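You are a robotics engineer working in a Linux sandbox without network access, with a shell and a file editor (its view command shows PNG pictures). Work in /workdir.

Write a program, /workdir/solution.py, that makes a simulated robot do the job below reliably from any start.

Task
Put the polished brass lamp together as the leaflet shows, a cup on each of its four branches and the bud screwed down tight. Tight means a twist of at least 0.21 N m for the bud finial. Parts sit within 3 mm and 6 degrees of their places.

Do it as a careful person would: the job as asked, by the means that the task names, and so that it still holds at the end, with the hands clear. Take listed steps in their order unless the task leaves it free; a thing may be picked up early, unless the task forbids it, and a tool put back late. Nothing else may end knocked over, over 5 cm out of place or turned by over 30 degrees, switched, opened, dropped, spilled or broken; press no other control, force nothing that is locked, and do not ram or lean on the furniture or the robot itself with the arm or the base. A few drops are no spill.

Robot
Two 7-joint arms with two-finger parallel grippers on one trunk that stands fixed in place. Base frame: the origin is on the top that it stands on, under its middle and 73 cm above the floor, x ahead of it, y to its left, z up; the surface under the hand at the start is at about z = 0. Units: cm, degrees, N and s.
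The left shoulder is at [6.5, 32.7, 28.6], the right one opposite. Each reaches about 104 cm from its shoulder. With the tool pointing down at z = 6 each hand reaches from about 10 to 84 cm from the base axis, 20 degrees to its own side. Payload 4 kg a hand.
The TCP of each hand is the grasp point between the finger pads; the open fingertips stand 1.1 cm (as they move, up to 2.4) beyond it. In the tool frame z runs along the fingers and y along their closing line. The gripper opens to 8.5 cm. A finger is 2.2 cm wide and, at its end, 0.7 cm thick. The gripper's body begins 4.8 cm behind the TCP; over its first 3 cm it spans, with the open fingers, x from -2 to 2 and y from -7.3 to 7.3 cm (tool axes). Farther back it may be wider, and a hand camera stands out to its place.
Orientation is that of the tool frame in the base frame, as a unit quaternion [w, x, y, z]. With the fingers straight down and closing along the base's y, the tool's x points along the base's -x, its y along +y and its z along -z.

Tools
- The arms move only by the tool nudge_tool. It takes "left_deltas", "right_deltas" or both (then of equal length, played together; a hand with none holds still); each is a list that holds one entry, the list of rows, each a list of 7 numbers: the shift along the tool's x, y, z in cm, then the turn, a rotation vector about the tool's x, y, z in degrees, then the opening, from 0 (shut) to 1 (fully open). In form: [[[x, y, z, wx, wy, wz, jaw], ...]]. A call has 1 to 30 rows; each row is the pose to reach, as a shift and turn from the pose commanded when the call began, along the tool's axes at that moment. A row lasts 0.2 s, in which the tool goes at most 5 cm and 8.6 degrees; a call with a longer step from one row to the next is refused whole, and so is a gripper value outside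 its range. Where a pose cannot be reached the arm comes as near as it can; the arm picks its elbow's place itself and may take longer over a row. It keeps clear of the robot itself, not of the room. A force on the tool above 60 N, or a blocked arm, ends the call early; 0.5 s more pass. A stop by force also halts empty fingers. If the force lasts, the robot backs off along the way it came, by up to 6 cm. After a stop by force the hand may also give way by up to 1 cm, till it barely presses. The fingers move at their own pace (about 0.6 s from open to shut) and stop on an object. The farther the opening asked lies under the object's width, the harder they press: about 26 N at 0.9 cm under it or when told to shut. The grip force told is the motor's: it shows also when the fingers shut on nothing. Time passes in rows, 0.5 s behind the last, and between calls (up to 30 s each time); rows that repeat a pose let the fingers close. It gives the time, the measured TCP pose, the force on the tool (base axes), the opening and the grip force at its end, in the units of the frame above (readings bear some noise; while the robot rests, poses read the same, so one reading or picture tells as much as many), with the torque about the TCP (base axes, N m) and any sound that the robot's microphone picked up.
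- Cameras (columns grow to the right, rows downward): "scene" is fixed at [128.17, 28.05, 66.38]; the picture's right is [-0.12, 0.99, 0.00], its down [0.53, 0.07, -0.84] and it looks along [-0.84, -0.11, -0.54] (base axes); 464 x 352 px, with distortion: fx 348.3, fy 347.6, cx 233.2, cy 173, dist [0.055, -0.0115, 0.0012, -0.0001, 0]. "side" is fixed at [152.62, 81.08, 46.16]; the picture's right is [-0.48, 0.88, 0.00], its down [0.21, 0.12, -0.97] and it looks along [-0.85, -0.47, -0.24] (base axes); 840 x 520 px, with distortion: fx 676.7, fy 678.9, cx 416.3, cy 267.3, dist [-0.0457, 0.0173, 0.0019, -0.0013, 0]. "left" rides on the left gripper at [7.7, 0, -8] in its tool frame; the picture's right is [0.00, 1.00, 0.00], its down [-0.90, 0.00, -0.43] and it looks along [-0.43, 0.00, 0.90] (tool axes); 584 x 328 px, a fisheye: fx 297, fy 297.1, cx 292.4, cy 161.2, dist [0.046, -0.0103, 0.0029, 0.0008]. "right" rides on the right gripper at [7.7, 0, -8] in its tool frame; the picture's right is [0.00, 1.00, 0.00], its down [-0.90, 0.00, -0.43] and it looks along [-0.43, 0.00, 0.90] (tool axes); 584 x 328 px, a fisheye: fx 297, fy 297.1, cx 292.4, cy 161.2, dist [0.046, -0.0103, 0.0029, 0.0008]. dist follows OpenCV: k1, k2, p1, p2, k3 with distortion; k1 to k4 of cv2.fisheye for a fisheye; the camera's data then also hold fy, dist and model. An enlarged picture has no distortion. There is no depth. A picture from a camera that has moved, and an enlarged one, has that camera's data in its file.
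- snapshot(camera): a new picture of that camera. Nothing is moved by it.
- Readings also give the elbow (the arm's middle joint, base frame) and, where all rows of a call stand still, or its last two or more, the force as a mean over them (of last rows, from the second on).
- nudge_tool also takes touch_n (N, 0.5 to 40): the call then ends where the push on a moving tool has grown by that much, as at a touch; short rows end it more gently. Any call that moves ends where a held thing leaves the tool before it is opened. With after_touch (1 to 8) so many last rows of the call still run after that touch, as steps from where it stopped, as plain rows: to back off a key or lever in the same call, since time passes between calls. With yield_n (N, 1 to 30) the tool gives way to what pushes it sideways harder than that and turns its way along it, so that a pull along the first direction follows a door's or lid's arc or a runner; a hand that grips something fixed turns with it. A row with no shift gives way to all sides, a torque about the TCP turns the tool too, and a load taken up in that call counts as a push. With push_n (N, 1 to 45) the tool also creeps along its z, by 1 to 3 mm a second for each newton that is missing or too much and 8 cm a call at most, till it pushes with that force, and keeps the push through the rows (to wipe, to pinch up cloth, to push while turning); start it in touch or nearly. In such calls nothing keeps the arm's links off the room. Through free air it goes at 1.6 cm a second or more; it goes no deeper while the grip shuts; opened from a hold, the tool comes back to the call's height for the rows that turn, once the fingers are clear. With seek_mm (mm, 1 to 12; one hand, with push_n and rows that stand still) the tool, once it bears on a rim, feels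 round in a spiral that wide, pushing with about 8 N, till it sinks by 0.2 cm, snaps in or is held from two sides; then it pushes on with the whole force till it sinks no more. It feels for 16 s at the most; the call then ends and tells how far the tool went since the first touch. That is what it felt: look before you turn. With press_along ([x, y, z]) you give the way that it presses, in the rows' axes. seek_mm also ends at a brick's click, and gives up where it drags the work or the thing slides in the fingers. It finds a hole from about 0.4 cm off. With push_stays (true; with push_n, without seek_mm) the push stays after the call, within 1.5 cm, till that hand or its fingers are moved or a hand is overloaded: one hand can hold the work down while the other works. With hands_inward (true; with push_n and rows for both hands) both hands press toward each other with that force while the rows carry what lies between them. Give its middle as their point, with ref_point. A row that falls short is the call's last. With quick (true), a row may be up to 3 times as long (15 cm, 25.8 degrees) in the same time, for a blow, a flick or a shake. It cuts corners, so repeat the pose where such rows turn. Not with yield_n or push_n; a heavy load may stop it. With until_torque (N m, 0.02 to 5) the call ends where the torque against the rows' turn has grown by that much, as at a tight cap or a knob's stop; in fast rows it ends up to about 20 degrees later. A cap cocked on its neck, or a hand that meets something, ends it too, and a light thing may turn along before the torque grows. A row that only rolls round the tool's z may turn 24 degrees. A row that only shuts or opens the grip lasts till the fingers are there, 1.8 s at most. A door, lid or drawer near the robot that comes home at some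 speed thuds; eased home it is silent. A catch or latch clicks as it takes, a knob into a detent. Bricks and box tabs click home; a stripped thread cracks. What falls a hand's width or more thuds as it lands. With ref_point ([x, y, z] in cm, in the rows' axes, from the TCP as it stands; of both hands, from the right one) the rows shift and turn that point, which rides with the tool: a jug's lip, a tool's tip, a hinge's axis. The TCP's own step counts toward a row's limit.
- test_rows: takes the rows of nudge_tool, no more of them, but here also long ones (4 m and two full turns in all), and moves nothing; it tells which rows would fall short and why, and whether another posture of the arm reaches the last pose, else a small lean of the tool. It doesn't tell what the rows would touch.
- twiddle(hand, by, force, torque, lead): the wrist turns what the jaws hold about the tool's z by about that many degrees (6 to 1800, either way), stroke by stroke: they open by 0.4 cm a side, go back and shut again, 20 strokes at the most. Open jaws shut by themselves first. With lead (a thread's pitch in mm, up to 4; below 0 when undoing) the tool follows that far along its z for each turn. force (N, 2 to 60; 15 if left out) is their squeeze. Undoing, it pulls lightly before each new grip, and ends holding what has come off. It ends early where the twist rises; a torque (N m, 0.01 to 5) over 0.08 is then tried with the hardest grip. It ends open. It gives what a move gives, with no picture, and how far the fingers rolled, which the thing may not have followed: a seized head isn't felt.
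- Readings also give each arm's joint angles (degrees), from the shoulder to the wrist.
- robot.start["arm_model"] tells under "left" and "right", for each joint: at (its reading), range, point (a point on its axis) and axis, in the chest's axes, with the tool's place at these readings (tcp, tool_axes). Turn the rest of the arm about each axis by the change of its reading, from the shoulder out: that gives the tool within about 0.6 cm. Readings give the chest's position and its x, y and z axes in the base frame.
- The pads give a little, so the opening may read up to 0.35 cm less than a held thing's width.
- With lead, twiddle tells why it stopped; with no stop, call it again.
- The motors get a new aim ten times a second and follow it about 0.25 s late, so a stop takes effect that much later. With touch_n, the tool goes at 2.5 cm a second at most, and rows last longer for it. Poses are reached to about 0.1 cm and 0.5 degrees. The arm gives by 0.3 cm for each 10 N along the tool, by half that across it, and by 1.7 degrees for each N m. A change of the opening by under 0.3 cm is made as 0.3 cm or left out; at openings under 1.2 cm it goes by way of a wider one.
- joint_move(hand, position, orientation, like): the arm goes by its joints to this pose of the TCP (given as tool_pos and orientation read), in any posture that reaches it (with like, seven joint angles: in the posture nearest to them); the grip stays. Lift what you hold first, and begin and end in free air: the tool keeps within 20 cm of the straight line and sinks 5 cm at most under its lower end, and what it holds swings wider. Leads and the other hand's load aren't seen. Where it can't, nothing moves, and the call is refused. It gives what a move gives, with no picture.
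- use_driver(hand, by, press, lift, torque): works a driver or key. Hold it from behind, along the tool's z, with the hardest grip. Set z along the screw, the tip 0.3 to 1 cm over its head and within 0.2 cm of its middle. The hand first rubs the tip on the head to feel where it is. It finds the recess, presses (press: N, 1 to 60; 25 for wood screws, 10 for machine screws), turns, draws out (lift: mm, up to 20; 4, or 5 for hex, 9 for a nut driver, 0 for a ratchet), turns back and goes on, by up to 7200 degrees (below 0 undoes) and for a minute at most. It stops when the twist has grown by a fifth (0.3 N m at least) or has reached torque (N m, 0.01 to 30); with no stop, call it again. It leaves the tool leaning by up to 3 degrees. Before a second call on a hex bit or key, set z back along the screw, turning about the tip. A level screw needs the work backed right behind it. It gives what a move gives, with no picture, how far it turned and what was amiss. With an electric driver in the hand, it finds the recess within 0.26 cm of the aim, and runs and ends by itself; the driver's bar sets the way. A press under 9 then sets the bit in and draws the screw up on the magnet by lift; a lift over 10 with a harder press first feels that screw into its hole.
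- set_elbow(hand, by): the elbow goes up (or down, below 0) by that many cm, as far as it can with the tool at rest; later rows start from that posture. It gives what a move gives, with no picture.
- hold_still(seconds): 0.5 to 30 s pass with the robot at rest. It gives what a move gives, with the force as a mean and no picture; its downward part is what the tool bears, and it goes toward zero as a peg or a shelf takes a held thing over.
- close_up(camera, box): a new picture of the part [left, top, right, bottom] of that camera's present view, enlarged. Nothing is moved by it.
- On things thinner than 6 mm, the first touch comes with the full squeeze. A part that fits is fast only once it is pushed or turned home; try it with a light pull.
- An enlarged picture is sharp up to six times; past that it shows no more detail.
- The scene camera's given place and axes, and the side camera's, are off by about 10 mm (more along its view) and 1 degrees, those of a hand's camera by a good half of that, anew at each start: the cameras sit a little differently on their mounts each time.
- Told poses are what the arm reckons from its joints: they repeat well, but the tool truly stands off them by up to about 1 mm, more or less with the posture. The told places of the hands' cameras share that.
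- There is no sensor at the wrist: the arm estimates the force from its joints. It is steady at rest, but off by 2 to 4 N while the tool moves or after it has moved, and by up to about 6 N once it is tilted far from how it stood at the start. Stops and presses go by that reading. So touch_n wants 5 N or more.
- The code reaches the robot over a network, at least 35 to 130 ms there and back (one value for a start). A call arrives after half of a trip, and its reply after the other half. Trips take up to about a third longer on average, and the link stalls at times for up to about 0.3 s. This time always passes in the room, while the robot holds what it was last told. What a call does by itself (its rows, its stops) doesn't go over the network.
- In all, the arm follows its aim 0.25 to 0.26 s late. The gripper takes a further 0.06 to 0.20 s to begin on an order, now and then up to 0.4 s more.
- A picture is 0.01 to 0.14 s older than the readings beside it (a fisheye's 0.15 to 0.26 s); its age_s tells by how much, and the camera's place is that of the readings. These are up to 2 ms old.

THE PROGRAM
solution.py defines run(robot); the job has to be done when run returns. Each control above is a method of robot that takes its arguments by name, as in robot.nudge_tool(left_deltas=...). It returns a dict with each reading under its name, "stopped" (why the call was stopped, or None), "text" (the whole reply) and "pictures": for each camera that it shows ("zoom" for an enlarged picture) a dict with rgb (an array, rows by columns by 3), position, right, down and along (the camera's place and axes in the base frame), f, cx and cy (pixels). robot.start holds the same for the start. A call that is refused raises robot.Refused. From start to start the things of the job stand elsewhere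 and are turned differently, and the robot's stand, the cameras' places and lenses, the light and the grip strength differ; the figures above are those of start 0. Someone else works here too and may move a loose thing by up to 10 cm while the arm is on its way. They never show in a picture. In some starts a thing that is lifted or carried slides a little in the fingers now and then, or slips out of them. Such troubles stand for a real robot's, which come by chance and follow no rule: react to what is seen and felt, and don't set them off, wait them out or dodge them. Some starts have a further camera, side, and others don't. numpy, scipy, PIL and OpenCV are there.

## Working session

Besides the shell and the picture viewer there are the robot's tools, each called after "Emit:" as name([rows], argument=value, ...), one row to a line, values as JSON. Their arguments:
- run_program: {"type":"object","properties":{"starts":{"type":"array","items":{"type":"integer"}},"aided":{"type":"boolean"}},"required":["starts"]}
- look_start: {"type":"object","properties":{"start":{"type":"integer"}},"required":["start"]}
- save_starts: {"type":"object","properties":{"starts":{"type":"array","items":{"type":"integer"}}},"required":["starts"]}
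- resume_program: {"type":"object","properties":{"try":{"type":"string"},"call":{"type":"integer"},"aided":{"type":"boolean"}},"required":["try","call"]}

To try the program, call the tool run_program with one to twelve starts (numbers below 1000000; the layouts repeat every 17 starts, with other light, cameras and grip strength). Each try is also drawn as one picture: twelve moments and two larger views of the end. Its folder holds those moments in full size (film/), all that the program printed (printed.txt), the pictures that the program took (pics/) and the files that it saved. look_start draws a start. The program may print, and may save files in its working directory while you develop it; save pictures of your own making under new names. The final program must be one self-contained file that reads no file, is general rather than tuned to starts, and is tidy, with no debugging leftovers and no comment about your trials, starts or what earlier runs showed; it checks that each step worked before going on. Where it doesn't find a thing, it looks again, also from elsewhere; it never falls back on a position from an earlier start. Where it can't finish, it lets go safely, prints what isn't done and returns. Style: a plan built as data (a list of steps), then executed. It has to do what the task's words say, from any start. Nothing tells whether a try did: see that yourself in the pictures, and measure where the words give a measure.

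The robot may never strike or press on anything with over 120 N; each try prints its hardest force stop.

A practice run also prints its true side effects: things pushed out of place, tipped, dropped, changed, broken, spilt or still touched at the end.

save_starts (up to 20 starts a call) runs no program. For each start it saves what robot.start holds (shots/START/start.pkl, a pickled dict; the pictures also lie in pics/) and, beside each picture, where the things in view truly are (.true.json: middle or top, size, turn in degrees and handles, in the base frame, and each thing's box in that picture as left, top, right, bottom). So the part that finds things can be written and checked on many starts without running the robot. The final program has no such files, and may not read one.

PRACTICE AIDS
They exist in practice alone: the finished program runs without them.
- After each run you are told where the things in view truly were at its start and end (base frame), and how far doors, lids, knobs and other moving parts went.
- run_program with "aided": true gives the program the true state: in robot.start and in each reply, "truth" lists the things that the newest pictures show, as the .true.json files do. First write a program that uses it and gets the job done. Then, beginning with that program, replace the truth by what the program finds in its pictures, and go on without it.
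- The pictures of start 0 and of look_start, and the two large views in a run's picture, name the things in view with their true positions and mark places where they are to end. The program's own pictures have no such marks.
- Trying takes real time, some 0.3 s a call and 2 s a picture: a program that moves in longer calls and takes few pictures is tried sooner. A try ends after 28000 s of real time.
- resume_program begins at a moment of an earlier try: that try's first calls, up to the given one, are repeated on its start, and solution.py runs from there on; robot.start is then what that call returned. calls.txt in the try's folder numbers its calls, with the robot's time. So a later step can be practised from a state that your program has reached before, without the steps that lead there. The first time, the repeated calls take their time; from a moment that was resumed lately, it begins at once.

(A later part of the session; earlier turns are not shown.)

View /workdir/w/m.png

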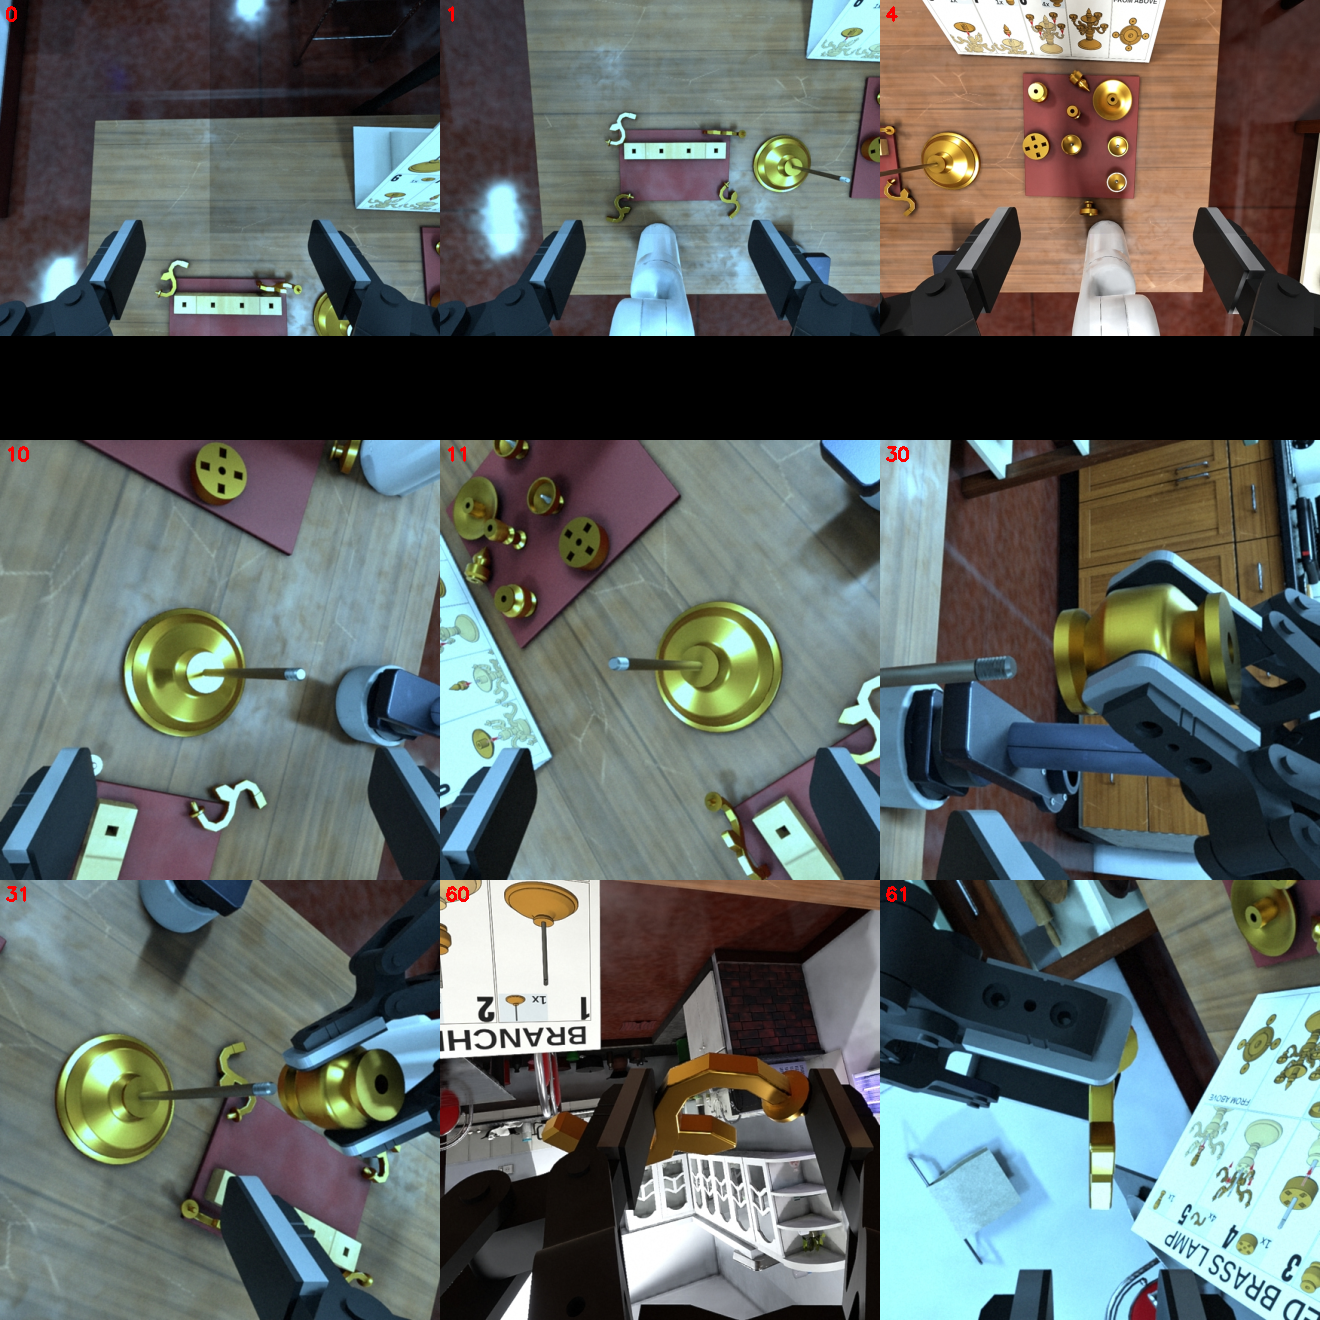

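Emit:
save_starts(starts=[100,101,102,103,105,106,110,111,114,116,117,118,119,120,121,122,123,124,125,126])

```text
shots/100: start.pkl, pics/000_scene.true.json, pics/000_right.true.json, pics/000_left.true.json, pics/000_side.true.json
shots/101: start.pkl, pics/000_scene.true.json, pics/000_right.true.json, pics/000_left.true.json, pics/000_side.true.json
shots/102: start.pkl, pics/000_scene.true.json, pics/000_right.true.json, pics/000_left.true.json, pics/000_side.true.json
shots/103: start.pkl, pics/000_scene.true.json, pics/000_right.true.json, pics/000_left.true.json, pics/000_side.true.json
shots/105: start.pkl, pics/000_scene.true.json, pics/000_right.true.json, pics/000_left.true.json, pics/000_side.true.json
shots/106: start.pkl, pics/000_scene.true.json, pics/000_right.true.json, pics/000_left.true.json, pics/000_side.true.json
shots/110: start.pkl, pics/000_scene.true.json, pics/000_right.true.json, pics/000_left.true.json, pics/000_side.true.json
shots/111: start.pkl, pics/000_scene.true.json, pics/000_right.true.json, pics/000_left.true.json, pics/000_side.true.json
shots/114: start.pkl, pics/000_scene.true.json, pics/000_right.true.json, pics/000_left.true.json, pics/000_side.true.json
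shots/116: start.pkl, pics/000_scene.true.json, pics/000_right.true.json, pics/000_left.true.json, pics/000_side.true.json
shots/117: start.pkl, pics/000_scene.true.json, pics/000_right.true.json, pics/000_left.true.json, pics/000_side.true.json
shots/118: start.pkl, pics/000_scene.true.json, pics/000_right.true.json, pics/000_left.true.json, pics/000_side.true.json
shots/119: start.pkl, pics/000_scene.true.json, pics/000_right.true.json, pics/000_left.true.json, pics/000_side.true.json
shots/120: start.pkl, pics/000_scene.true.json, pics/000_right.true.json, pics/000_left.true.json, pics/000_side.true.json
shots/121: start.pkl, pics/000_scene.true.json, pics/000_right.true.json, pics/000_left.true.json, pics/000_side.true.json
shots/122: start.pkl, pics/000_scene.true.json, pics/000_right.true.json, pics/000_left.true.json, pics/000_side.true.json
shots/123: start.pkl, pics/000_scene.true.json, pics/000_right.true.json, pics/000_left.true.json, pics/000_side.true.json
shots/124: start.pkl, pics/000_scene.true.json, pics/000_right.true.json, pics/000_left.true.json, pics/000_side.true.json
shots/125: start.pkl, pics/000_scene.true.json, pics/000_right.true.json, pics/000_left.true.json, pics/000_side.true.json
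shots/126: start.pkl, pics/000_scene.true.json, pics/000_right.true.json, pics/000_left.true.json, pics/000_side.true.json
```

Emit:
save_starts(starts=[1000,1001,1002,1003,1004,1005,1006,1007,1008,1009,51010,51011,51012,51013,51014,51015,51016,51017,51018,51019])

```text
shots/1000: start.pkl, pics/000_scene.true.json, pics/000_right.true.json, pics/000_left.true.json, pics/000_side.true.json
shots/1001: start.pkl, pics/000_scene.true.json, pics/000_right.true.json, pics/000_left.true.json, pics/000_side.true.json
shots/1002: start.pkl, pics/000_scene.true.json, pics/000_right.true.json, pics/000_left.true.json, pics/000_side.true.json
shots/1003: start.pkl, pics/000_scene.true.json, pics/000_right.true.json, pics/000_left.true.json, pics/000_side.true.json
shots/1004: start.pkl, pics/000_scene.true.json, pics/000_right.true.json, pics/000_left.true.json, pics/000_side.true.json
shots/1005: start.pkl, pics/000_scene.true.json, pics/000_right.true.json, pics/000_left.true.json, pics/000_side.true.json
shots/1006: start.pkl, pics/000_scene.true.json, pics/000_right.true.json, pics/000_left.true.json, pics/000_side.true.json
shots/1007: start.pkl, pics/000_scene.true.json, pics/000_right.true.json, pics/000_left.true.json, pics/000_side.true.json
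shots/1008: start.pkl, pics/000_scene.true.json, pics/000_right.true.json, pics/000_left.true.json, pics/000_side.true.json
shots/1009: start.pkl, pics/000_scene.true.json, pics/000_right.true.json, pics/000_left.true.json, pics/000_side.true.json
shots/51010: start.pkl, pics/000_scene.true.json, pics/000_right.true.json, pics/000_left.true.json, pics/000_side.true.json
shots/51011: start.pkl, pics/000_scene.true.json, pics/000_right.true.json, pics/000_left.true.json, pics/000_side.true.json
shots/51012: start.pkl, pics/000_scene.true.json, pics/000_right.true.json, pics/000_left.true.json, pics/000_side.true.json
shots/51013: start.pkl, pics/000_scene.true.json, pics/000_right.true.json, pics/000_left.true.json, pics/000_side.true.json
shots/51014: start.pkl, pics/000_scene.true.json, pics/000_right.true.json, pics/000_left.true.json, pics/000_side.true.json
shots/51015: start.pkl, pics/000_scene.true.json, pics/000_right.true.json, pics/000_left.true.json, pics/000_side.true.json
shots/51016: start.pkl, pics/000_scene.true.json, pics/000_right.true.json, pics/000_left.true.json, pics/000_side.true.json
shots/51017: start.pkl, pics/000_scene.true.json, pics/000_right.true.json, pics/000_left.true.json, pics/000_side.true.json
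shots/51018: start.pkl, pics/000_scene.true.json, pics/000_right.true.json, pics/000_left.true.json, pics/000_side.true.json
shots/51019: start.pkl, pics/000_scene.true.json, pics/000_right.true.json, pics/000_left.true.json, pics/000_side.true.json
```

Emit:
save_starts(starts=[700001,700002,700003,700004,700005,700006,700007,700008,700009,700010,700011,700012,700013,700014,700015,700016,700017,700018,700019,700020])

```text
shots/700001: start.pkl, pics/000_scene.true.json, pics/000_right.true.json, pics/000_left.true.json, pics/000_side.true.json
shots/700002: start.pkl, pics/000_scene.true.json, pics/000_right.true.json, pics/000_left.true.json, pics/000_side.true.json
shots/700003: start.pkl, pics/000_scene.true.json, pics/000_right.true.json, pics/000_left.true.json, pics/000_side.true.json
shots/700004: start.pkl, pics/000_scene.true.json, pics/000_right.true.json, pics/000_left.true.json, pics/000_side.true.json
shots/700005: start.pkl, pics/000_scene.true.json, pics/000_right.true.json, pics/000_left.true.json, pics/000_side.true.json
shots/700006: start.pkl, pics/000_scene.true.json, pics/000_right.true.json, pics/000_left.true.json, pics/000_side.true.json
shots/700007: start.pkl, pics/000_scene.true.json, pics/000_right.true.json, pics/000_left.true.json, pics/000_side.true.json
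shots/700008: start.pkl, pics/000_scene.true.json, pics/000_right.true.json, pics/000_left.true.json, pics/000_side.true.json
shots/700009: start.pkl, pics/000_scene.true.json, pics/000_right.true.json, pics/000_left.true.json, pics/000_side.true.json
shots/700010: start.pkl, pics/000_scene.true.json, pics/000_right.true.json, pics/000_left.true.json, pics/000_side.true.json
shots/700011: start.pkl, pics/000_scene.true.json, pics/000_right.true.json, pics/000_left.true.json, pics/000_side.true.json
shots/700012: start.pkl, pics/000_scene.true.json, pics/000_right.true.json, pics/000_left.true.json, pics/000_side.true.json
shots/700013: start.pkl, pics/000_scene.true.json, pics/000_right.true.json, pics/000_left.true.json, pics/000_side.true.json
shots/700014: start.pkl, pics/000_scene.true.json, pics/000_right.true.json, pics/000_left.true.json, pics/000_side.true.json
shots/700015: start.pkl, pics/000_scene.true.json, pics/000_right.true.json, pics/000_left.true.json, pics/000_side.true.json
shots/700016: start.pkl, pics/000_scene.true.json, pics/000_right.true.json, pics/000_left.true.json, pics/000_side.true.json
shots/700017: start.pkl, pics/000_scene.true.json, pics/000_right.true.json, pics/000_left.true.json, pics/000_side.true.json
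shots/700018: start.pkl, pics/000_scene.true.json, pics/000_right.true.json, pics/000_left.true.json, pics/000_side.true.json
shots/700019: start.pkl, pics/000_scene.true.json, pics/000_right.true.json, pics/000_left.true.json, pics/000_side.true.json
shots/700020: start.pkl, pics/000_scene.true.json, pics/000_right.true.json, pics/000_left.true.json, pics/000_side.true.json
```

```bash
cd /workdir && ls && ls src w | head -150 && wc -l src/*.py && ls shots | tr '\n' ' '
```

```text
pics
runs
shots
solution.py
src
start0
w
src:
a_base.py
b_shapes.py
c_parts.py
d_vision.py
e_room.py
explib.py
f_arm.py
g_hand.py
h_find.py
i_survey.py
j_plan.py
k_skills.py
l_job.py

w:
_all.py
ba.py
ba5.pkl
build.sh
cal11.pkl
cal22.pkl
cal22_old.pkl
dev.py
devtail.py
e1.py
e10.py
e11.py
e12.py
e13.py
e14.py
e2.py
e3.py
e4.py
e5.py
e6.py
e7.py
e8.py
e9.py
ed.py
fk.pkl
m.png
m2.png
mont.py
mount4.pkl
mount4b.pkl
mount4c.pkl
mount8.pkl
o1.txt
o2.txt
p1.py
p2.py
parts0.pkl
parts1.pkl
parts10.pkl
parts13.pkl
parts14.pkl
parts2.pkl
parts3.pkl
parts4.pkl
parts5.pkl
parts7.pkl
parts8.pkl
parts9.pkl
resume.sh
sides0.png
sides1.png
sides2.png
smoke.py
src_ctx5
src_ctx6
src_ctx7
src_ctx8
st.py
t1.py
t10.py
t11.py
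t12.py
t13.py
t14.py
t15.py
t16.py
t17.py
t18.py
t19.py
t2.py
t20.py
t21.py
t22.py
t23.py
t24.py
t25.py
t26.py
t27.py
t3.py
t30.py
t31.py
t32.py
t33.py
t34.py
t4.py
t40.py
t41.py
t42.py
t43.py
t44.py
t45.py
t46.py
t47.py
t48.py
t49.py
t5.py
t50.py
t51.py
t52.py
t6.py
t60.py
t61.py
t62.py
t63.py
t64.py
t65.py
t7.py
t8.py
t9.py
tr.sh
tt.sh
    93 src/a_base.py
   183 src/b_shapes.py
    73 src/c_parts.py
   191 src/d_vision.py
   156 src/e_room.py
    78 src/explib.py
   171 src/f_arm.py
   219 src/g_hand.py
   196 src/h_find.py
   197 src/i_survey.py
   290 src/j_plan.py
   342 src/k_skills.py
   223 src/l_job.py
  2412 total
0 1 10 100 1000 1001 1002 1003 1004 1005 1006 1007 1008 1009 101 102 103 105 106 11 110 111 114 116 117 118 119 12 120 121 122 123 124 125 126 13 14 15 16 17 18 19 2 20 21 22 23 24 25 26 27 28 29 3 30 31 32 33 34 35 36 4 5 51010 51011 51012 51013 51014 51015 51016 51017 51018 51019 6 7 700001 700002 700003 700004 700005 700006 700007 700008 700009 700010 700011 700012 700013 700014 700015 700016 700017 700018 700019 700020 8 9 
```

```bash
cd /workdir && cat src/d_vision.py
```

```text
# --------------------------------------------------------------------------------------------------- seeing

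def ramp(x, zero, one):
    return np.clip((x - zero) / (one - zero), 0, 1)


def tints(rgb):
    """Brightness, and the logarithms of green over red and of blue over green."""
    logs = np.log(cv2.GaussianBlur(rgb.astype(np.float32), (0, 0), 0.8) + 6)
    return np.exp(logs[..., 0]) - 6, logs[..., 1] - logs[..., 0], logs[..., 2] - logs[..., 1]


def brassy(rgb):
    """How much each pixel looks like brass: poor in blue, or a glint, or mirroring the red board."""
    red, green, blue = tints(rgb)
    glint = ramp(red, 238, 250) * ramp(green, -0.1, -0.05)
    mirror = ramp(green, -0.65, -0.85) * ramp(blue, -0.2, -0.35)
    return np.maximum(ramp(blue, -0.48, -0.66), np.maximum(glint, mirror))


def stitched(pictures, f=540, size=(1020, 780)):
    """One wide picture out of enlarged ones that were taken from the same place."""
    rgb, centre = np.zeros((*size[::-1], 3), np.uint8), np.array(size) / 2
    for p in pictures:
        scale = f / p["f"]
        warp = np.c_[np.eye(2) * scale, centre - 0.5 - (np.array([p["cx"], p["cy"]]) - 0.5) * scale]
        cv2.warpAffine(p["rgb"], warp, size, rgb, cv2.INTER_CUBIC, cv2.BORDER_TRANSPARENT)
    return dict(pictures[0], rgb=rgb, f=f, cx=centre[0], cy=centre[1])


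def told_camera(picture):
    axes = np.column_stack([picture[k] for k in ("right", "down", "along")])
    return frame(Rotation.from_matrix(axes).as_matrix(), picture["position"])


class View:
    """An undistorted picture of a hand's camera, whose pose is the told one times the correction of its mount."""

    def __init__(self, picture, hand):
        self.told, self.hand, self.width = told_camera(picture), hand, round(hand.width, 1)
        self.rgb, self.f = picture["rgb"], picture["f"]
        self.centre = np.array([picture["cx"], picture["cy"]]) - 0.5
        self.size = np.array(self.rgb.shape[1::-1])
        logs = np.log(self.rgb.astype(np.float32) + 16)
        layers = [(logs.mean(2) - 2.7) * 88, (logs[..., 1] - logs[..., 0] + 2) * 88,
                  (logs[..., 2] - logs[..., 1] + 2.3) * 88, brassy(self.rgb) * 255]
        self.levels = [cv2.GaussianBlur(np.clip(np.dstack(layers), 0, 255).astype(np.uint8), (0, 0), 0.8)]
        for _ in range(3):
            self.levels.append(cv2.pyrDown(self.levels[-1]))

    @property
    def pose(self):
        return self.told @ self.hand.mount

    @property
    def tool(self):
        return self.told @ inverse(self.hand.camera)

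    @property
    def fingers(self):
        """The fingers' shape, and their pose in the camera's frame."""
        return fingers(self.width), inverse(self.hand.camera @ self.hand.mount)

    def project(self, points):
        """Pixels of points that are given in the camera's frame."""
        return points[..., :2] / np.maximum(points[..., 2:], 1e-3) * self.f + self.centre

    def pixels(self, points):
        return self.project(apply(inverse(self.pose), points))

    def holds(self, pixels, border=0):
        return np.all((pixels >= border) & (pixels <= self.size - 1 - border), axis=-1)

    def sample(self, pixels, level=0):
        return cv2.remap(self.levels[level], (pixels / 2 ** level).astype(np.float32), None, cv2.INTER_LINEAR,
                         borderMode=cv2.BORDER_REPLICATE).astype(np.float32)


class Probe:
    """Short lines across a shape's expected edges in one view, and the picture's edges along them."""

    def __init__(self, view, shape, relative, reach, screens=()):
        eye = inverse(relative)[:3, 3]
        points, tangents, out, rim = shape.edges(eye)
        at = view.project(apply(relative, points))
        keep = view.holds(at, 4)
        for other, pose in screens:
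            there = inverse(pose) @ relative
            keep[keep] = ~other.hides(apply(there, points[keep] + 0.1 * out[keep]), apply(there, eye), 0.05)
        keep &= abs(np.sum(tangents * unit(eye - points), axis=1)) < 0.95
        self.view, self.points, self.count = view, points[keep], int(keep.sum())
        if not self.count:
            return
        at, rim = at[keep], rim[keep, None]
        along = unit(view.project(apply(relative, self.points + 0.02 * tangents[keep])) - at)
        self.across = along[:, ::-1] * (1, -1)
        outward = view.project(apply(relative, self.points + 0.02 * out[keep])) - at
        self.across *= np.where(np.sum(outward * self.across, axis=1) < 0, -1, 1)[:, None]
        self.at, self.pixel = at, np.median(apply(relative, self.points)[:, 2]) / view.f
        level = int(np.clip(np.log2(max(reach / 12, 0.022) / self.pixel + 1e-9) + 0.3, 0, 3))
        self.grain = self.pixel * 2 ** level
        half = int(reach / self.grain) + 4
        steps = np.arange(-half, half + 1.0)
        lines = at[:, None] + steps[:, None] * self.across[:, None] * 2 ** level
        left, middle, right = (view.sample(lines + s * along[:, None] * 2 ** level, level) for s in (-1.5, 0, 1.5))
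        colour = (left + middle + right) / 3
        slope = np.linalg.norm(colour[:, 2:, :3] - colour[:, :-2, :3], axis=2)
        askew = np.linalg.norm(left[:, 1:-1, :3] - right[:, 1:-1, :3], axis=2)
        before, here, after = slope[:, 1:-3], slope[:, 2:-2], slope[:, 3:-1]
        peak = (here > before) & (here >= after)
        bend = np.where(peak, before - 2 * here + after, -1)
        self.offsets = (steps[3:-3] + 0.5 * peak * (before - after) / bend) * self.grain
        strength = np.maximum(here - askew[:, 2:-2], 0) ** 2
        inside, outside = colour[:, 1:-5, 3] / 255, colour[:, 5:-1, 3] / 255
        fitting = np.where(rim, np.clip(0.6 + 0.6 * (inside - outside), 0.05, 1), 0.7)
        self.weights = peak * strength / (strength + 8 ** 2) * fitting

    def moved(self, relative):
        """How far each edge point goes along its line when the shape takes this pose."""
        return np.sum((self.view.project(apply(relative, self.points)) - self.at) * self.across, axis=1) * self.pixel

    def match(self, moved, spread):
        """For each line the likely place of its edge, and how well the picture bears it out."""
        likely = self.weights * np.exp(-0.5 * ((self.offsets - moved[:, None]) / max(spread, 0.8 * self.grain)) ** 2)
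        sharp = likely ** 2
        return np.sum(sharp * self.offsets, axis=1) / (sharp.sum(1) + 1e-12), likely.max(1)


def adjust(sights, leeway, reaches):
    """Fit unknowns x, about 0 within the leeway, so that the edges of shapes meet those in pictures.

    sights(x) lists (view, shape, its pose in the camera's frame, things that may hide it). Gives x and the
    mean support of the edges, from 0 to 1.
    """
    leeway = np.asarray(leeway, float)
    x, support = np.zeros(len(leeway)), 0.0
    for reach in reaches:
        probes = [Probe(view, shape, relative, reach, screens) for view, shape, relative, screens in sights(x)]
        used = [k for k, probe in enumerate(probes) if probe.count]
        if sum(probe.count for probe in probes) < 12:
            return x, 0.0
        varied = [sights(x + 1e-3 * e) for e in np.eye(len(x))]
        slopes = [np.column_stack([probes[k].moved(v[k][2]) / 1e-3 for v in varied]) for k in used]
        step = np.zeros(len(x))
        for spread in reach * np.array([0.6, 0.45, 0.33, 0.25, 0.2, 0.2]):
            normal, pull, supports = np.diag(leeway ** -2), -x * leeway ** -2, []
            for k, slope in zip(used, slopes):
                place, trust = probes[k].match(slope @ step, spread)
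                weight = trust / (trust + 0.25) / (3 * max(spread, probes[k].grain)) ** 2
                normal, pull = normal + (slope.T * weight) @ slope, pull + slope.T @ (weight * place)
                supports.append(trust)
            step = np.linalg.solve(normal, pull)
        x, support = x + step, np.concatenate(supports).mean()
    return x, support


COARSE, NEAR, FINE = (0.6, 0.45, 0.3, 0.2, 0.12), (0.3, 0.2, 0.12), (0.15, 0.1)
LOOSE, ASKEW = (1, 1, 1, 20, 20, 20), (0.2, 0.2, 0.2, 0.4, 0.4, 0.4)     # the leeway of a part; of a view
SEEN, PLAIN = 0.25, 0.35      # the support from which a thing counts as being where it was fitted; beyond doubt


def fit(views, shape, pose, leeway=LOOSE, reaches=COARSE, screens=(), axes=np.eye(3)):
    """The pose near this one at which the shape suits the views best, and the support for it.

    The leeway is that of shifts along the axes and of turns about them, through the shape's middle.
    """
    pivot = frame(axes, apply(pose, shape.middle))
    rest, backs = inverse(pivot) @ pose, [inverse(view.pose) for view in views]
    hiding = [[view.fingers, *((thing.shape, back @ thing.pose) for thing in screens)]
              for view, back in zip(views, backs)]

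    def sights(x):
        place = pivot @ twist(x) @ rest
        return [(view, shape, back @ place, hide) for view, back, hide in zip(views, backs, hiding)]

    x, support = adjust(sights, leeway, reaches)
    return pivot @ twist(x) @ rest, support


def best(fits):
    """Of pairs of a pose and its support, the one that is borne out best."""
    return max(fits, key=lambda entry: entry[1])


def by_sockets(views, pose, screens):
    """The hub's pose turned so that its sockets meet those that the views show."""
    turned, support = best(fit(views, MOUTHS, pose @ turn(yaw * Z), (0.05, 0.05, 0.05, 0.1, 0.1, 4), NEAR, screens,
                               pose[:3, :3]) for yaw in range(-45, 45, 9))
    return turned if support > SEEN else pose
```

```bash
cd /workdir && cat src/g_hand.py src/h_find.py
```

```text
# ---------------------------------------------------------------------------------------------------- hands

OPEN = 8.53


def facing(direction, top):
    """Axes whose z runs along the direction and whose x leans toward top."""
    z = unit(direction)
    y = unit(np.cross(z, top))
    return frame(np.column_stack([np.cross(y, z), y, z]))


def bearing(azimuth, slant):
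    """The unit vector that leans from straight up by the slant."""
    return (turn(azimuth * Z) @ turn(slant * Y))[:3, 2]


class Hand:
    """One arm with its gripper and camera."""

    def __init__(self, robot, side, scene):
        self.robot, self.side, self.scene, self.arm, self.other = robot, side, scene, Arm(side), None
        self.read(robot.start)
        self.lens = robot.start["pictures"][side]
        self.camera, self.mount = inverse(self.pose) @ told_camera(self.lens), np.eye(4)
        self.aim, self.opening, self.settled = self.pose, OPEN, True
        self.held, self.hold, self.grip = None, None, None      # the thing in the fingers, its pose in them, and how
        self.home = self.arm.solve(shift((24, 54 * self.arm.outward, 46)) @ facing(-Z, X))
        self.home = self.home[0][self.home[1].argmin()]

    def read(self, reply):
        w, *xyz = reply[f"{self.side}_orientation"]
        self.pose = frame(Rotation.from_quat([*xyz, w]).as_matrix(), reply[f"{self.side}_tool_pos"])
        self.posture = np.array(reply[f"{self.side}_joint angles"], float)
        self.width = reply[f"{self.side}_grip_width"]

    def note(self, reply, aim):
        """Take in the reply to a move. Where the tool did not get to its aim, it goes on from where it is."""
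        self.read(reply)
        self.aim = self.pose if reply["stopped"] or not close(aim, self.pose, 0.25, 1) else aim
        self.settled = False
        if self.held:
            self.held.pose = self.pose @ self.hold
            if self.width < self.grip.width / 2 or "left the tool" in (reply["stopped"] or ""):
                raise self.lose()
        return reply

    @property
    def as_held(self):
        """The grip as it has turned out."""
        return replace(self.grip, tool=inverse(self.hold), slack=0.1)

    def lose(self):
        """Open the fingers and reckon that the part has fallen. Gives the trouble to raise."""
        part, self.held = self.held, None
        part.pose, part.sure = shift((self.scene.ground(part.middle)[0] - part.bounds[0][2]) * Z) @ part.pose, False
        self.set_fingers(self.grip.opening)
        return Trouble(f"the {part.shape.name} has left the fingers")

    # Moving

    def glide(self, poses, **options):
        """Lead the tool through the poses, a row each. Tells whether it got through."""
        for k in range(0, len(poses), 30):
            back, rows = inverse(self.aim), poses[k:k + 30]
            deltas = [[*untwist(back @ pose).tolist(), float(np.clip(self.opening / OPEN, 0, 1))] for pose in rows]
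            reply = self.note(self.robot.nudge_tool(**{f"{self.side}_deltas": [deltas]}, **options), rows[-1])
            if reply["stopped"] or not close(self.pose, rows[-1], 1, 4):
                return False
        return True

    def slide(self, goal, step=2.5, **options):
        return self.glide(between(self.aim, goal, step, 3 * step), **options)

    def settle(self, goal):
        """Bring the held part to a pose, working off what the joints' friction leaves of a short move."""
        self.slide(goal @ inverse(self.hold))
        for _ in range(2):
            miss = (goal - self.held.pose)[:3, 3] * (1, 1, 0)
            if np.linalg.norm(miss) > 0.04:
                self.slide(shift(miss) @ self.aim)

    def rise(self, height):
        """Go straight up to this height, if nothing known is in the way."""
        poses = between(self.aim, shift(max(height - self.aim[2, 3], 0) * Z) @ self.aim, 2.5, 5)
        room = clearance(placed(np.array([self.aim, *poses]), self.spheres()), self.obstacles())
        if room.min() >= min(room[0], 0) - 0.05:
            self.glide(poses)

    def set_fingers(self, opening):
        self.opening = opening
        self.glide([self.aim] * 2)

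    def twiddle(self, degrees, torque):
        """Screw on what is between the fingers. Gives how far they rolled, and whether the torque was reached."""
        reply = self.robot.twiddle(hand=self.side, by=degrees, force=20, torque=torque, lead=PITCH)
        self.read(reply)
        self.aim, self.settled = self.pose, False
        return reply["fingers rolled"], "twist" in (reply["stopped"] or "")

    def prepare(self, opening):
        """Set the empty fingers, after going home if there is no room for that here."""
        room = clearance(placed(self.pose, hand_spheres(opening)), self.obstacles(), GRAZE)
        if opening > self.opening and room < 0.3:
            self.park()
        if opening != self.opening:
            self.set_fingers(opening)

    @property
    def fingers(self):
        return Thing(fingers(round(self.width, 1)), self.pose)

    def spheres(self):
        """The hand with what it holds, in the tool's frame."""
        own = hand_spheres(round(self.width, 1))
        return np.concatenate([own, placed(self.hold, part_spheres(self.held.shape))]) if self.held else own

    def body(self, berth=3.0):
        """The whole arm, as an obstacle to the other one."""
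        return Balls(np.concatenate([placed(self.pose, self.spheres()), self.arm.links(self.posture)]), berth)

    def obstacles(self):
        return [*self.scene.things(self.held, self.other.held), self.other.body()]

    def postures(self, tools, obstacles):
        """For each pose of the tool the best clear posture, and its cost (infinite where there is none)."""
        options, strain = self.arm.solve(tools)
        strain[hand_gaps(tools, self.spheres(), obstacles, self.scene.floor).min(0) < Route.MARGIN] = np.inf
        fair = np.isfinite(strain)
        clear = self.arm.link_gaps(options[fair], obstacles, self.scene.floor).min(0) >= Route.MARGIN
        strain[fair] += np.where(clear, 0, np.inf)
        costs = strain + abs(options - self.posture).max(-1) / 150
        return options[np.arange(len(tools)), costs.argmin(1)], costs.min(1)

    def travel(self, posture):
        """Swing the arm to a posture, clear of all that is known. Tells whether there was a way."""
        refused = []
        while len(refused) < 5 and sum(np.array_equal(stop, posture) for stop in refused) < 2:
            route = Route(self.arm, self.spheres(), self.obstacles(), self.scene.floor)
            stops = route.find(self.posture, posture, refused)
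            for stop in stops:
                tool = self.arm.forward(stop)[1]
                x, y, z, w = Rotation.from_matrix(tool[:3, :3]).as_quat().tolist()
                try:
                    reply = self.robot.joint_move(hand=self.side, position=tool[:3, 3].tolist(),
                                                  orientation=[w, x, y, z], like=stop.tolist())
                except self.robot.Refused:
                    refused.append(stop)
                    break
                if self.note(reply, tool)["stopped"]:
                    raise Trouble(f"the {self.side} arm was stopped on its way: {reply['stopped']}")
            else:
                return bool(stops)
        return False

    def reach(self, stances, end):
        """Go to the named end of the first stance, of a few, to which there is a way. Gives that stance, or none."""
        return next((stance for stance in islice(stances, 4) if self.travel(getattr(stance, end))), None)

    def visit(self, tools, extra=0, avoid=()):
        """Go to the most convenient of these poses, each at an extra cost. Tells whether there was a way."""
        if not len(tools):
            return False
        postures, costs = self.postures(np.array(tools), [*self.obstacles(), *avoid])
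        costs += extra
        for _ in range(6):
            k = costs.argmin()
            if np.isinf(costs[k]):
                break
            if self.travel(postures[k]):
                return True
            costs[abs(postures - postures[k]).max(1) < 30] = np.inf
        return False

    def parked(self):
        """The arm at its home, as an obstacle to the other one."""
        tool = self.arm.forward(self.home)[1]
        return Balls(np.concatenate([placed(tool, hand_spheres(OPEN)), self.arm.links(self.home)]), 3.0)

    def park(self):
        """Get out of the other arm's way."""
        if abs(self.posture - self.home).max() > 12 and not self.travel(self.home):
            raise Trouble(f"the {self.side} arm has no way home")

    # Looking

    @property
    def eye(self):
        return (self.pose @ self.camera)[:3, 3]

    def looking(self, target, direction, distance, top, pan=0):
        """The tool's pose at which the camera, off from the target in this direction, looks at it (or so far aside)."""
        eye = shift(target + distance * unit(direction)) @ facing(-unit(direction), top) @ turn(90 * Z) @ turn(pan * Y)
        return eye @ inverse(self.camera @ self.mount)

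    def zoom(self, box):
        if not self.settled:
            self.read(self.robot.hold_still(seconds=0.5))
            self.settled = True
        return self.robot.close_up(camera=self.side, box=[int(v) for v in box])["pictures"]["zoom"]

    def look(self, target, size):
        """An enlarged view of so many cm around a point."""
        ray, lens = apply(inverse(self.pose @ self.camera @ self.mount), target), self.lens
        off = np.radians(angle(ray, Z))
        middle = (lens["cx"], lens["cy"]) + unit(ray[:2]) * lens["f"] * off * np.polyval(
            [*lens["dist"][::-1], 1], off ** 2)
        half, frame_size = max(lens["f"] * size / 2 / np.linalg.norm(ray), 30), np.array(lens["rgb"].shape[1::-1])
        middle = np.clip(middle, 0, frame_size)
        return View(self.zoom([*np.maximum(middle - half, 0), *np.minimum(middle + half, frame_size)]), self)

    def panorama(self):
        height, width = self.lens["rgb"].shape[:2]
        columns = (0.09 * width, 0.52 * width), (0.48 * width, 0.91 * width)
        rows = (0, 0.6 * height), (0.4 * height, height)
        return View(stitched([self.zoom((left, top, right, bottom))
                              for top, bottom in rows[::-1] for left, right in columns]), self)


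# -------------------------------------------------------------------------------------------------- finding

FLAT = (2, 2, 0.02, 0.1, 0.1, 8)     # the leeway of a thing that stands on the table
WIDE = (2.5, 1.6, 1, 0.6, 0.35)


def chart(view, layer, height, low, size, cell):
    """A layer of a view as it would lie on a level plane; columns run along x and rows along y."""
    plane = np.array([(cell, 0, low[0]), (0, cell, low[1]), (0, 0, height), (0, 0, 1)])
    lens = np.array([(view.f, 0, view.centre[0]), (0, view.f, view.centre[1]), (0, 0, 1)])
    return cv2.warpPerspective(layer, lens @ (inverse(view.pose) @ plane)[:3], tuple(map(int, size)),
                               flags=cv2.WARP_INVERSE_MAP | cv2.INTER_LINEAR)


class Overhead:
    """The table from above: how often the views show wood, red, white or brass at each spot."""
    CELL = 0.5

    def __init__(self, views):
        size, self.votes = (WORKSPACE[1] - WORKSPACE[0])[:2] / self.CELL, 0
        for view in views:
            red, green, blue = tints(view.rgb)
            white = (abs(green) < 0.12) & (abs(blue) < 0.15) & (red > 150)
            layers = [(abs(green + 0.33) < 0.14) & (abs(blue + 0.3) < 0.14) & (red > 45),
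                      (blue - green > 0.45) & (red > 50), white, (blue < -0.55) & (red > 45)]
            self.votes += chart(view, np.dstack(layers).astype(np.float32), 0.8, WORKSPACE[0], size, self.CELL)

    def places(self, shape, worth, yaws, depth=np.inf):
        """Likely poses, the best first, of a footprint whose colours have this worth, and the opposite around it."""
        values = np.float32(self.votes @ worth / (self.votes @ np.abs(worth) + 0.5))
        steps = np.arange(-60, 61) * self.CELL
        grid, found = np.dstack([*np.meshgrid(steps, steps), np.full((121, 121), 0.15)]), []
        for yaw in yaws:
            points = apply(turn(-yaw * Z), grid)
            distance = shape.distance(points)
            inside, around = ((low < distance) & (distance <= high) & (points[..., 0] < depth)
                              for low, high in ((-np.inf, 0.05), (0.5, 3)))
            scores = cv2.filter2D(values, -1, np.float32(inside / inside.sum() - around / around.sum()),
                                  borderType=cv2.BORDER_CONSTANT)
            _, score, _, cell = cv2.minMaxLoc(scores)
            found.append((score, shift(WORKSPACE[0] + np.r_[cell, 0] * self.CELL) @ turn(yaw * Z)))
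        return [pose for score, pose in sorted(found, key=lambda entry: -entry[0]) if score > 0.6]

    def table(self):
        """The outline of the table, as far as it was seen."""
        wood = cv2.morphologyEx(np.uint8(self.votes[..., 0] > 0.5), cv2.MORPH_OPEN, np.ones((9, 9), np.uint8))
        largest = max(cv2.findContours(wood, cv2.RETR_EXTERNAL, cv2.CHAIN_APPROX_SIMPLE)[0], key=cv2.contourArea)
        return Outline(cv2.convexHull(largest)[:, 0] * self.CELL + WORKSPACE[0, :2])

    def clear(self, thing):
        """Count what a thing covers as bare table."""
        y, x = np.indices(self.votes.shape[:2]) * self.CELL
        self.votes[thing.distance(WORKSPACE[0] + np.dstack([x, y, 0 * x + 0.15])) < 1] = (1, 0, 0, 0)


def seeing(views, thing):
    return [view for view in views if view.holds(view.pixels(thing.middle), -thing.shape.radius * 5)]


def find_fixtures(views, screens):
    """The foot, the leaflet and the boards, as far as the views show them, and the table's outline."""
    plan, found = Overhead(views), []
    for shape, worth, yaws, depth in ((FOOT, (-1, -1, 0, 1), [0], np.inf),
                                      (LEAFLET, (-1, -1, 1, 0), range(0, 360, 4), 6),
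                                      (PARTS_BOARD, (-1, 1, 0, 0), range(0, 180, 4), np.inf),
                                      (BRANCH_BOARD, (-1, 1, 0, 0), range(0, 360, 4), np.inf)):
        fits = [fit(seeing(views, Thing(shape, pose)), shape, pose, FLAT, WIDE, screens + found)
                for pose in plan.places(shape, np.array(worth), yaws, depth)[:4]]
        if fits:
            found.append(Thing(shape, best(fits)[0]))
            plan.clear(found[-1])
    return found, plan.table()


@lru_cache
def resting(shape):
    """The ways in which a part may rest, the steady ones first, as lists of poses that differ in their yaw alone."""
    if shape is BRANCH:
        ways = [turn(90 * X), turn(-90 * X), turn(11.3 * Y), turn(65 * X), turn(-65 * X), turn(180 * X)]
    else:
        ways = [turn(tilt * Y) for tilt in (0, LYING[shape], 180)]
    ways = [shift(-apply(way, shape.middle) * (1, 1, 0) - apply(way, shape.skin)[:, 2].min() * Z) @ way for way in ways]
    if shape is BRANCH:
        ways.append(shift((-shape.middle[0], 0, 1.8)))      # in its holder
    return [[turn(yaw * Z) @ way for yaw in range(0, 360 if shape is BRANCH or abs(way[2, 2]) < 0.99
                                                  else 90 if shape is HUB else 1, 15)] for way in ways]


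class Sighting:
    """One view as it would lie just above the table: 1 where it shows brass, -1 for bare ground, else 0."""
    CELL, HEIGHT = 0.2, 1.5

    def __init__(self, view, low, size, screens):
        red, green, blue = tints(view.rgb)
        brass = brassy(view.rgb)
        values = np.float32(brass * np.where(blue < -0.2, 1, 0.5) - (1 - brass) * ((green < -0.17) & (red > 25)))
        shape, relative = view.fingers
        for shape, relative in [(shape, relative), *((t.shape, inverse(view.pose) @ t.pose) for t in screens)]:
            for piece in shape.pieces[shape in (PARTS_BOARD, BRANCH_BOARD):]:
                points = apply(relative, piece.skin)
                if np.any(points[:, 2] > 3):
                    hull = cv2.convexHull(np.int32(view.project(points[points[:, 2] > 3])))
                    cv2.fillConvexPoly(values, hull, 0)
                    cv2.polylines(values, [hull], True, 0, 7)
        self.view, self.eye, self.low = view, view.pose[:3, 3], low
        self.values = chart(view, values, self.HEIGHT, low, size, self.CELL)

    def cells(self, points):
        flat = points + (points - self.eye) * (points[..., 2:] - self.HEIGHT) / (self.eye[2] - points[..., 2:])
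        return np.rint((flat[..., :2] - self.low) / self.CELL).astype(int)

    def stencil(self, shape, pose):
        """The cells that a part covers, and the corner at which this patch begins."""
        cells = self.cells(apply(pose, shape.skin))
        corner = cells.min(0) - 2
        patch = np.zeros((cells.max(0) - corner + 3)[::-1], np.uint8)
        patch[cells[:, 1] - corner[1], cells[:, 0] - corner[0]] = 1
        return cv2.morphologyEx(patch, cv2.MORPH_CLOSE, np.ones((2, 2), np.uint8)), corner

    def window(self, corner, size):
        return cv2.warpAffine(self.values, np.c_[np.eye(2), -corner], tuple(map(int, size)), flags=cv2.INTER_NEAREST)

    def gains(self, shape, pose, span):
        """The brass less the bare ground that a part would cover, in square cm, for shifts of so many cells."""
        patch, corner = self.stencil(shape, pose)
        window = self.window(corner - span, np.add(patch.shape[::-1], 2 * span))
        return cv2.matchTemplate(window, np.float32(patch), cv2.TM_CCORR) * self.CELL ** 2

    def erase(self, shape, pose):
        patch, corner = self.stencil(shape, pose)
        mask = cv2.warpAffine(cv2.dilate(patch, np.ones((4, 4), np.uint8)), np.c_[np.eye(2), corner],
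                              self.values.shape[::-1], flags=cv2.INTER_NEAREST)
        self.values[mask > 0] = 0


def explain(sightings, spot, shapes, screens):
    """For each kind of part that might be the brass at this spot: its score, its pose and its edges' support."""
    guesses = []
    for shape in shapes:
        span = int(shape.radius / Sighting.CELL)
        for way in resting(shape):
            tried = []
            for pose in way:
                pose = shift(spot) @ pose
                _, gain, _, cell = cv2.minMaxLoc(sum(sighting.gains(shape, pose, span) for sighting in sightings))
                tried.append((gain, shape, shift(np.r_[np.subtract(cell, span), 0] * Sighting.CELL) @ pose))
            tried.sort(key=lambda entry: -entry[0])
            guesses += [tried[0], *[entry for entry in tried if angle(entry[2][:3, 0], tried[0][2][:3, 0]) > 50][:1]]
    guesses.sort(key=lambda entry: -entry[0])
    most, views, found = guesses[0][0], [s.view for s in sightings], {}
    for gain, shape, pose in guesses[:14]:
        if gain > max(0.6 * most, 1):
            pose, support = fit(views, shape, pose, (0.6, 0.6, 0.4, 12, 12, 12), COARSE, screens)
            pose = by_sockets(views, pose, screens) if shape is HUB else pose
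            score = sum(s.gains(shape, pose, 0)[0, 0] for s in sightings) / most + 2 * support
            score -= 0.35 * (pose[2, 2] < -0.9)     # a part seldom stands on its head
            if score > found.get(shape, [0])[0]:
                found[shape] = score, pose, support
    return found


def find_parts(views, scene, wanted, screens, middle=WORKSPACE.mean(0), size=np.ptp(WORKSPACE, axis=0)):
    """Those of the wanted parts that the views show in a region, behind or beside the screens."""
    cell, found = Sighting.CELL, []
    low, size = middle[:2] - size[:2] / 2, (size[:2] / cell).astype(int)
    sightings = [Sighting(view, low, size, screens) for view in views]
    y, x = np.indices(size[::-1]) * cell + low[::-1, None, None]
    steep = [np.hypot(x - s.eye[0], y - s.eye[1]) < 1.4 * s.eye[2] for s in sightings]
    untried = scene.table.distance(x, y) < 0
    for _ in range(2 * len(wanted) + 8):
        brass = untried * cv2.GaussianBlur(sum(near * ramp(cv2.blur(s.values, (2, 2)), 0.3, 1)
                                               for s, near in zip(sightings, steep)), (0, 0), 0.5 / cell)
        _, strength, _, (i, j) = cv2.minMaxLoc(brass)
        if strength < 0.3:
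            break
        spot = np.array([x[j, i], y[j, i], 0])
        spot[2] = scene.ground(spot)[0]
        worth = [near[j, i] * abs(s.window(np.array([i, j]) - 15, (30, 30))).mean() / np.linalg.norm(s.eye - spot)
                 for s, near in zip(sightings, steep)]
        clearest = [sightings[k] for k in np.argsort(worth)[::-1][:4] if worth[k] > 0.2 * max(worth)]
        kinds = explain(clearest, spot, dict.fromkeys(wanted), screens) if clearest else {}
        kinds = {shape: entry for shape, entry in kinds.items() if entry[2] > 0.22}
        untried &= np.hypot(x - spot[0], y - spot[1]) > 1.2
        if kinds:
            found.append({shape: (score * min(strength, 1.2), pose, len(clearest) > 1 and support > 0.35)
                          for shape, (score, pose, support) in kinds.items()})
            shape = max(kinds, key=lambda kind: kinds[kind][0])
            for sighting in sightings:
                sighting.erase(shape, kinds[shape][1])
    scores = np.array([[kinds.get(shape, [0])[0] for shape in wanted] for kinds in found]).reshape(-1, len(wanted))
    chosen = [(wanted[k], *found[n][wanted[k]]) for n, k in zip(*linear_sum_assignment(scores, maximize=True))
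              if scores[n, k] > 0]
    return [Thing(shape, scene.rested(shape, pose), sure=plain and pose[2, 2] > 0.95)
            for shape, _, pose, plain in chosen]
```

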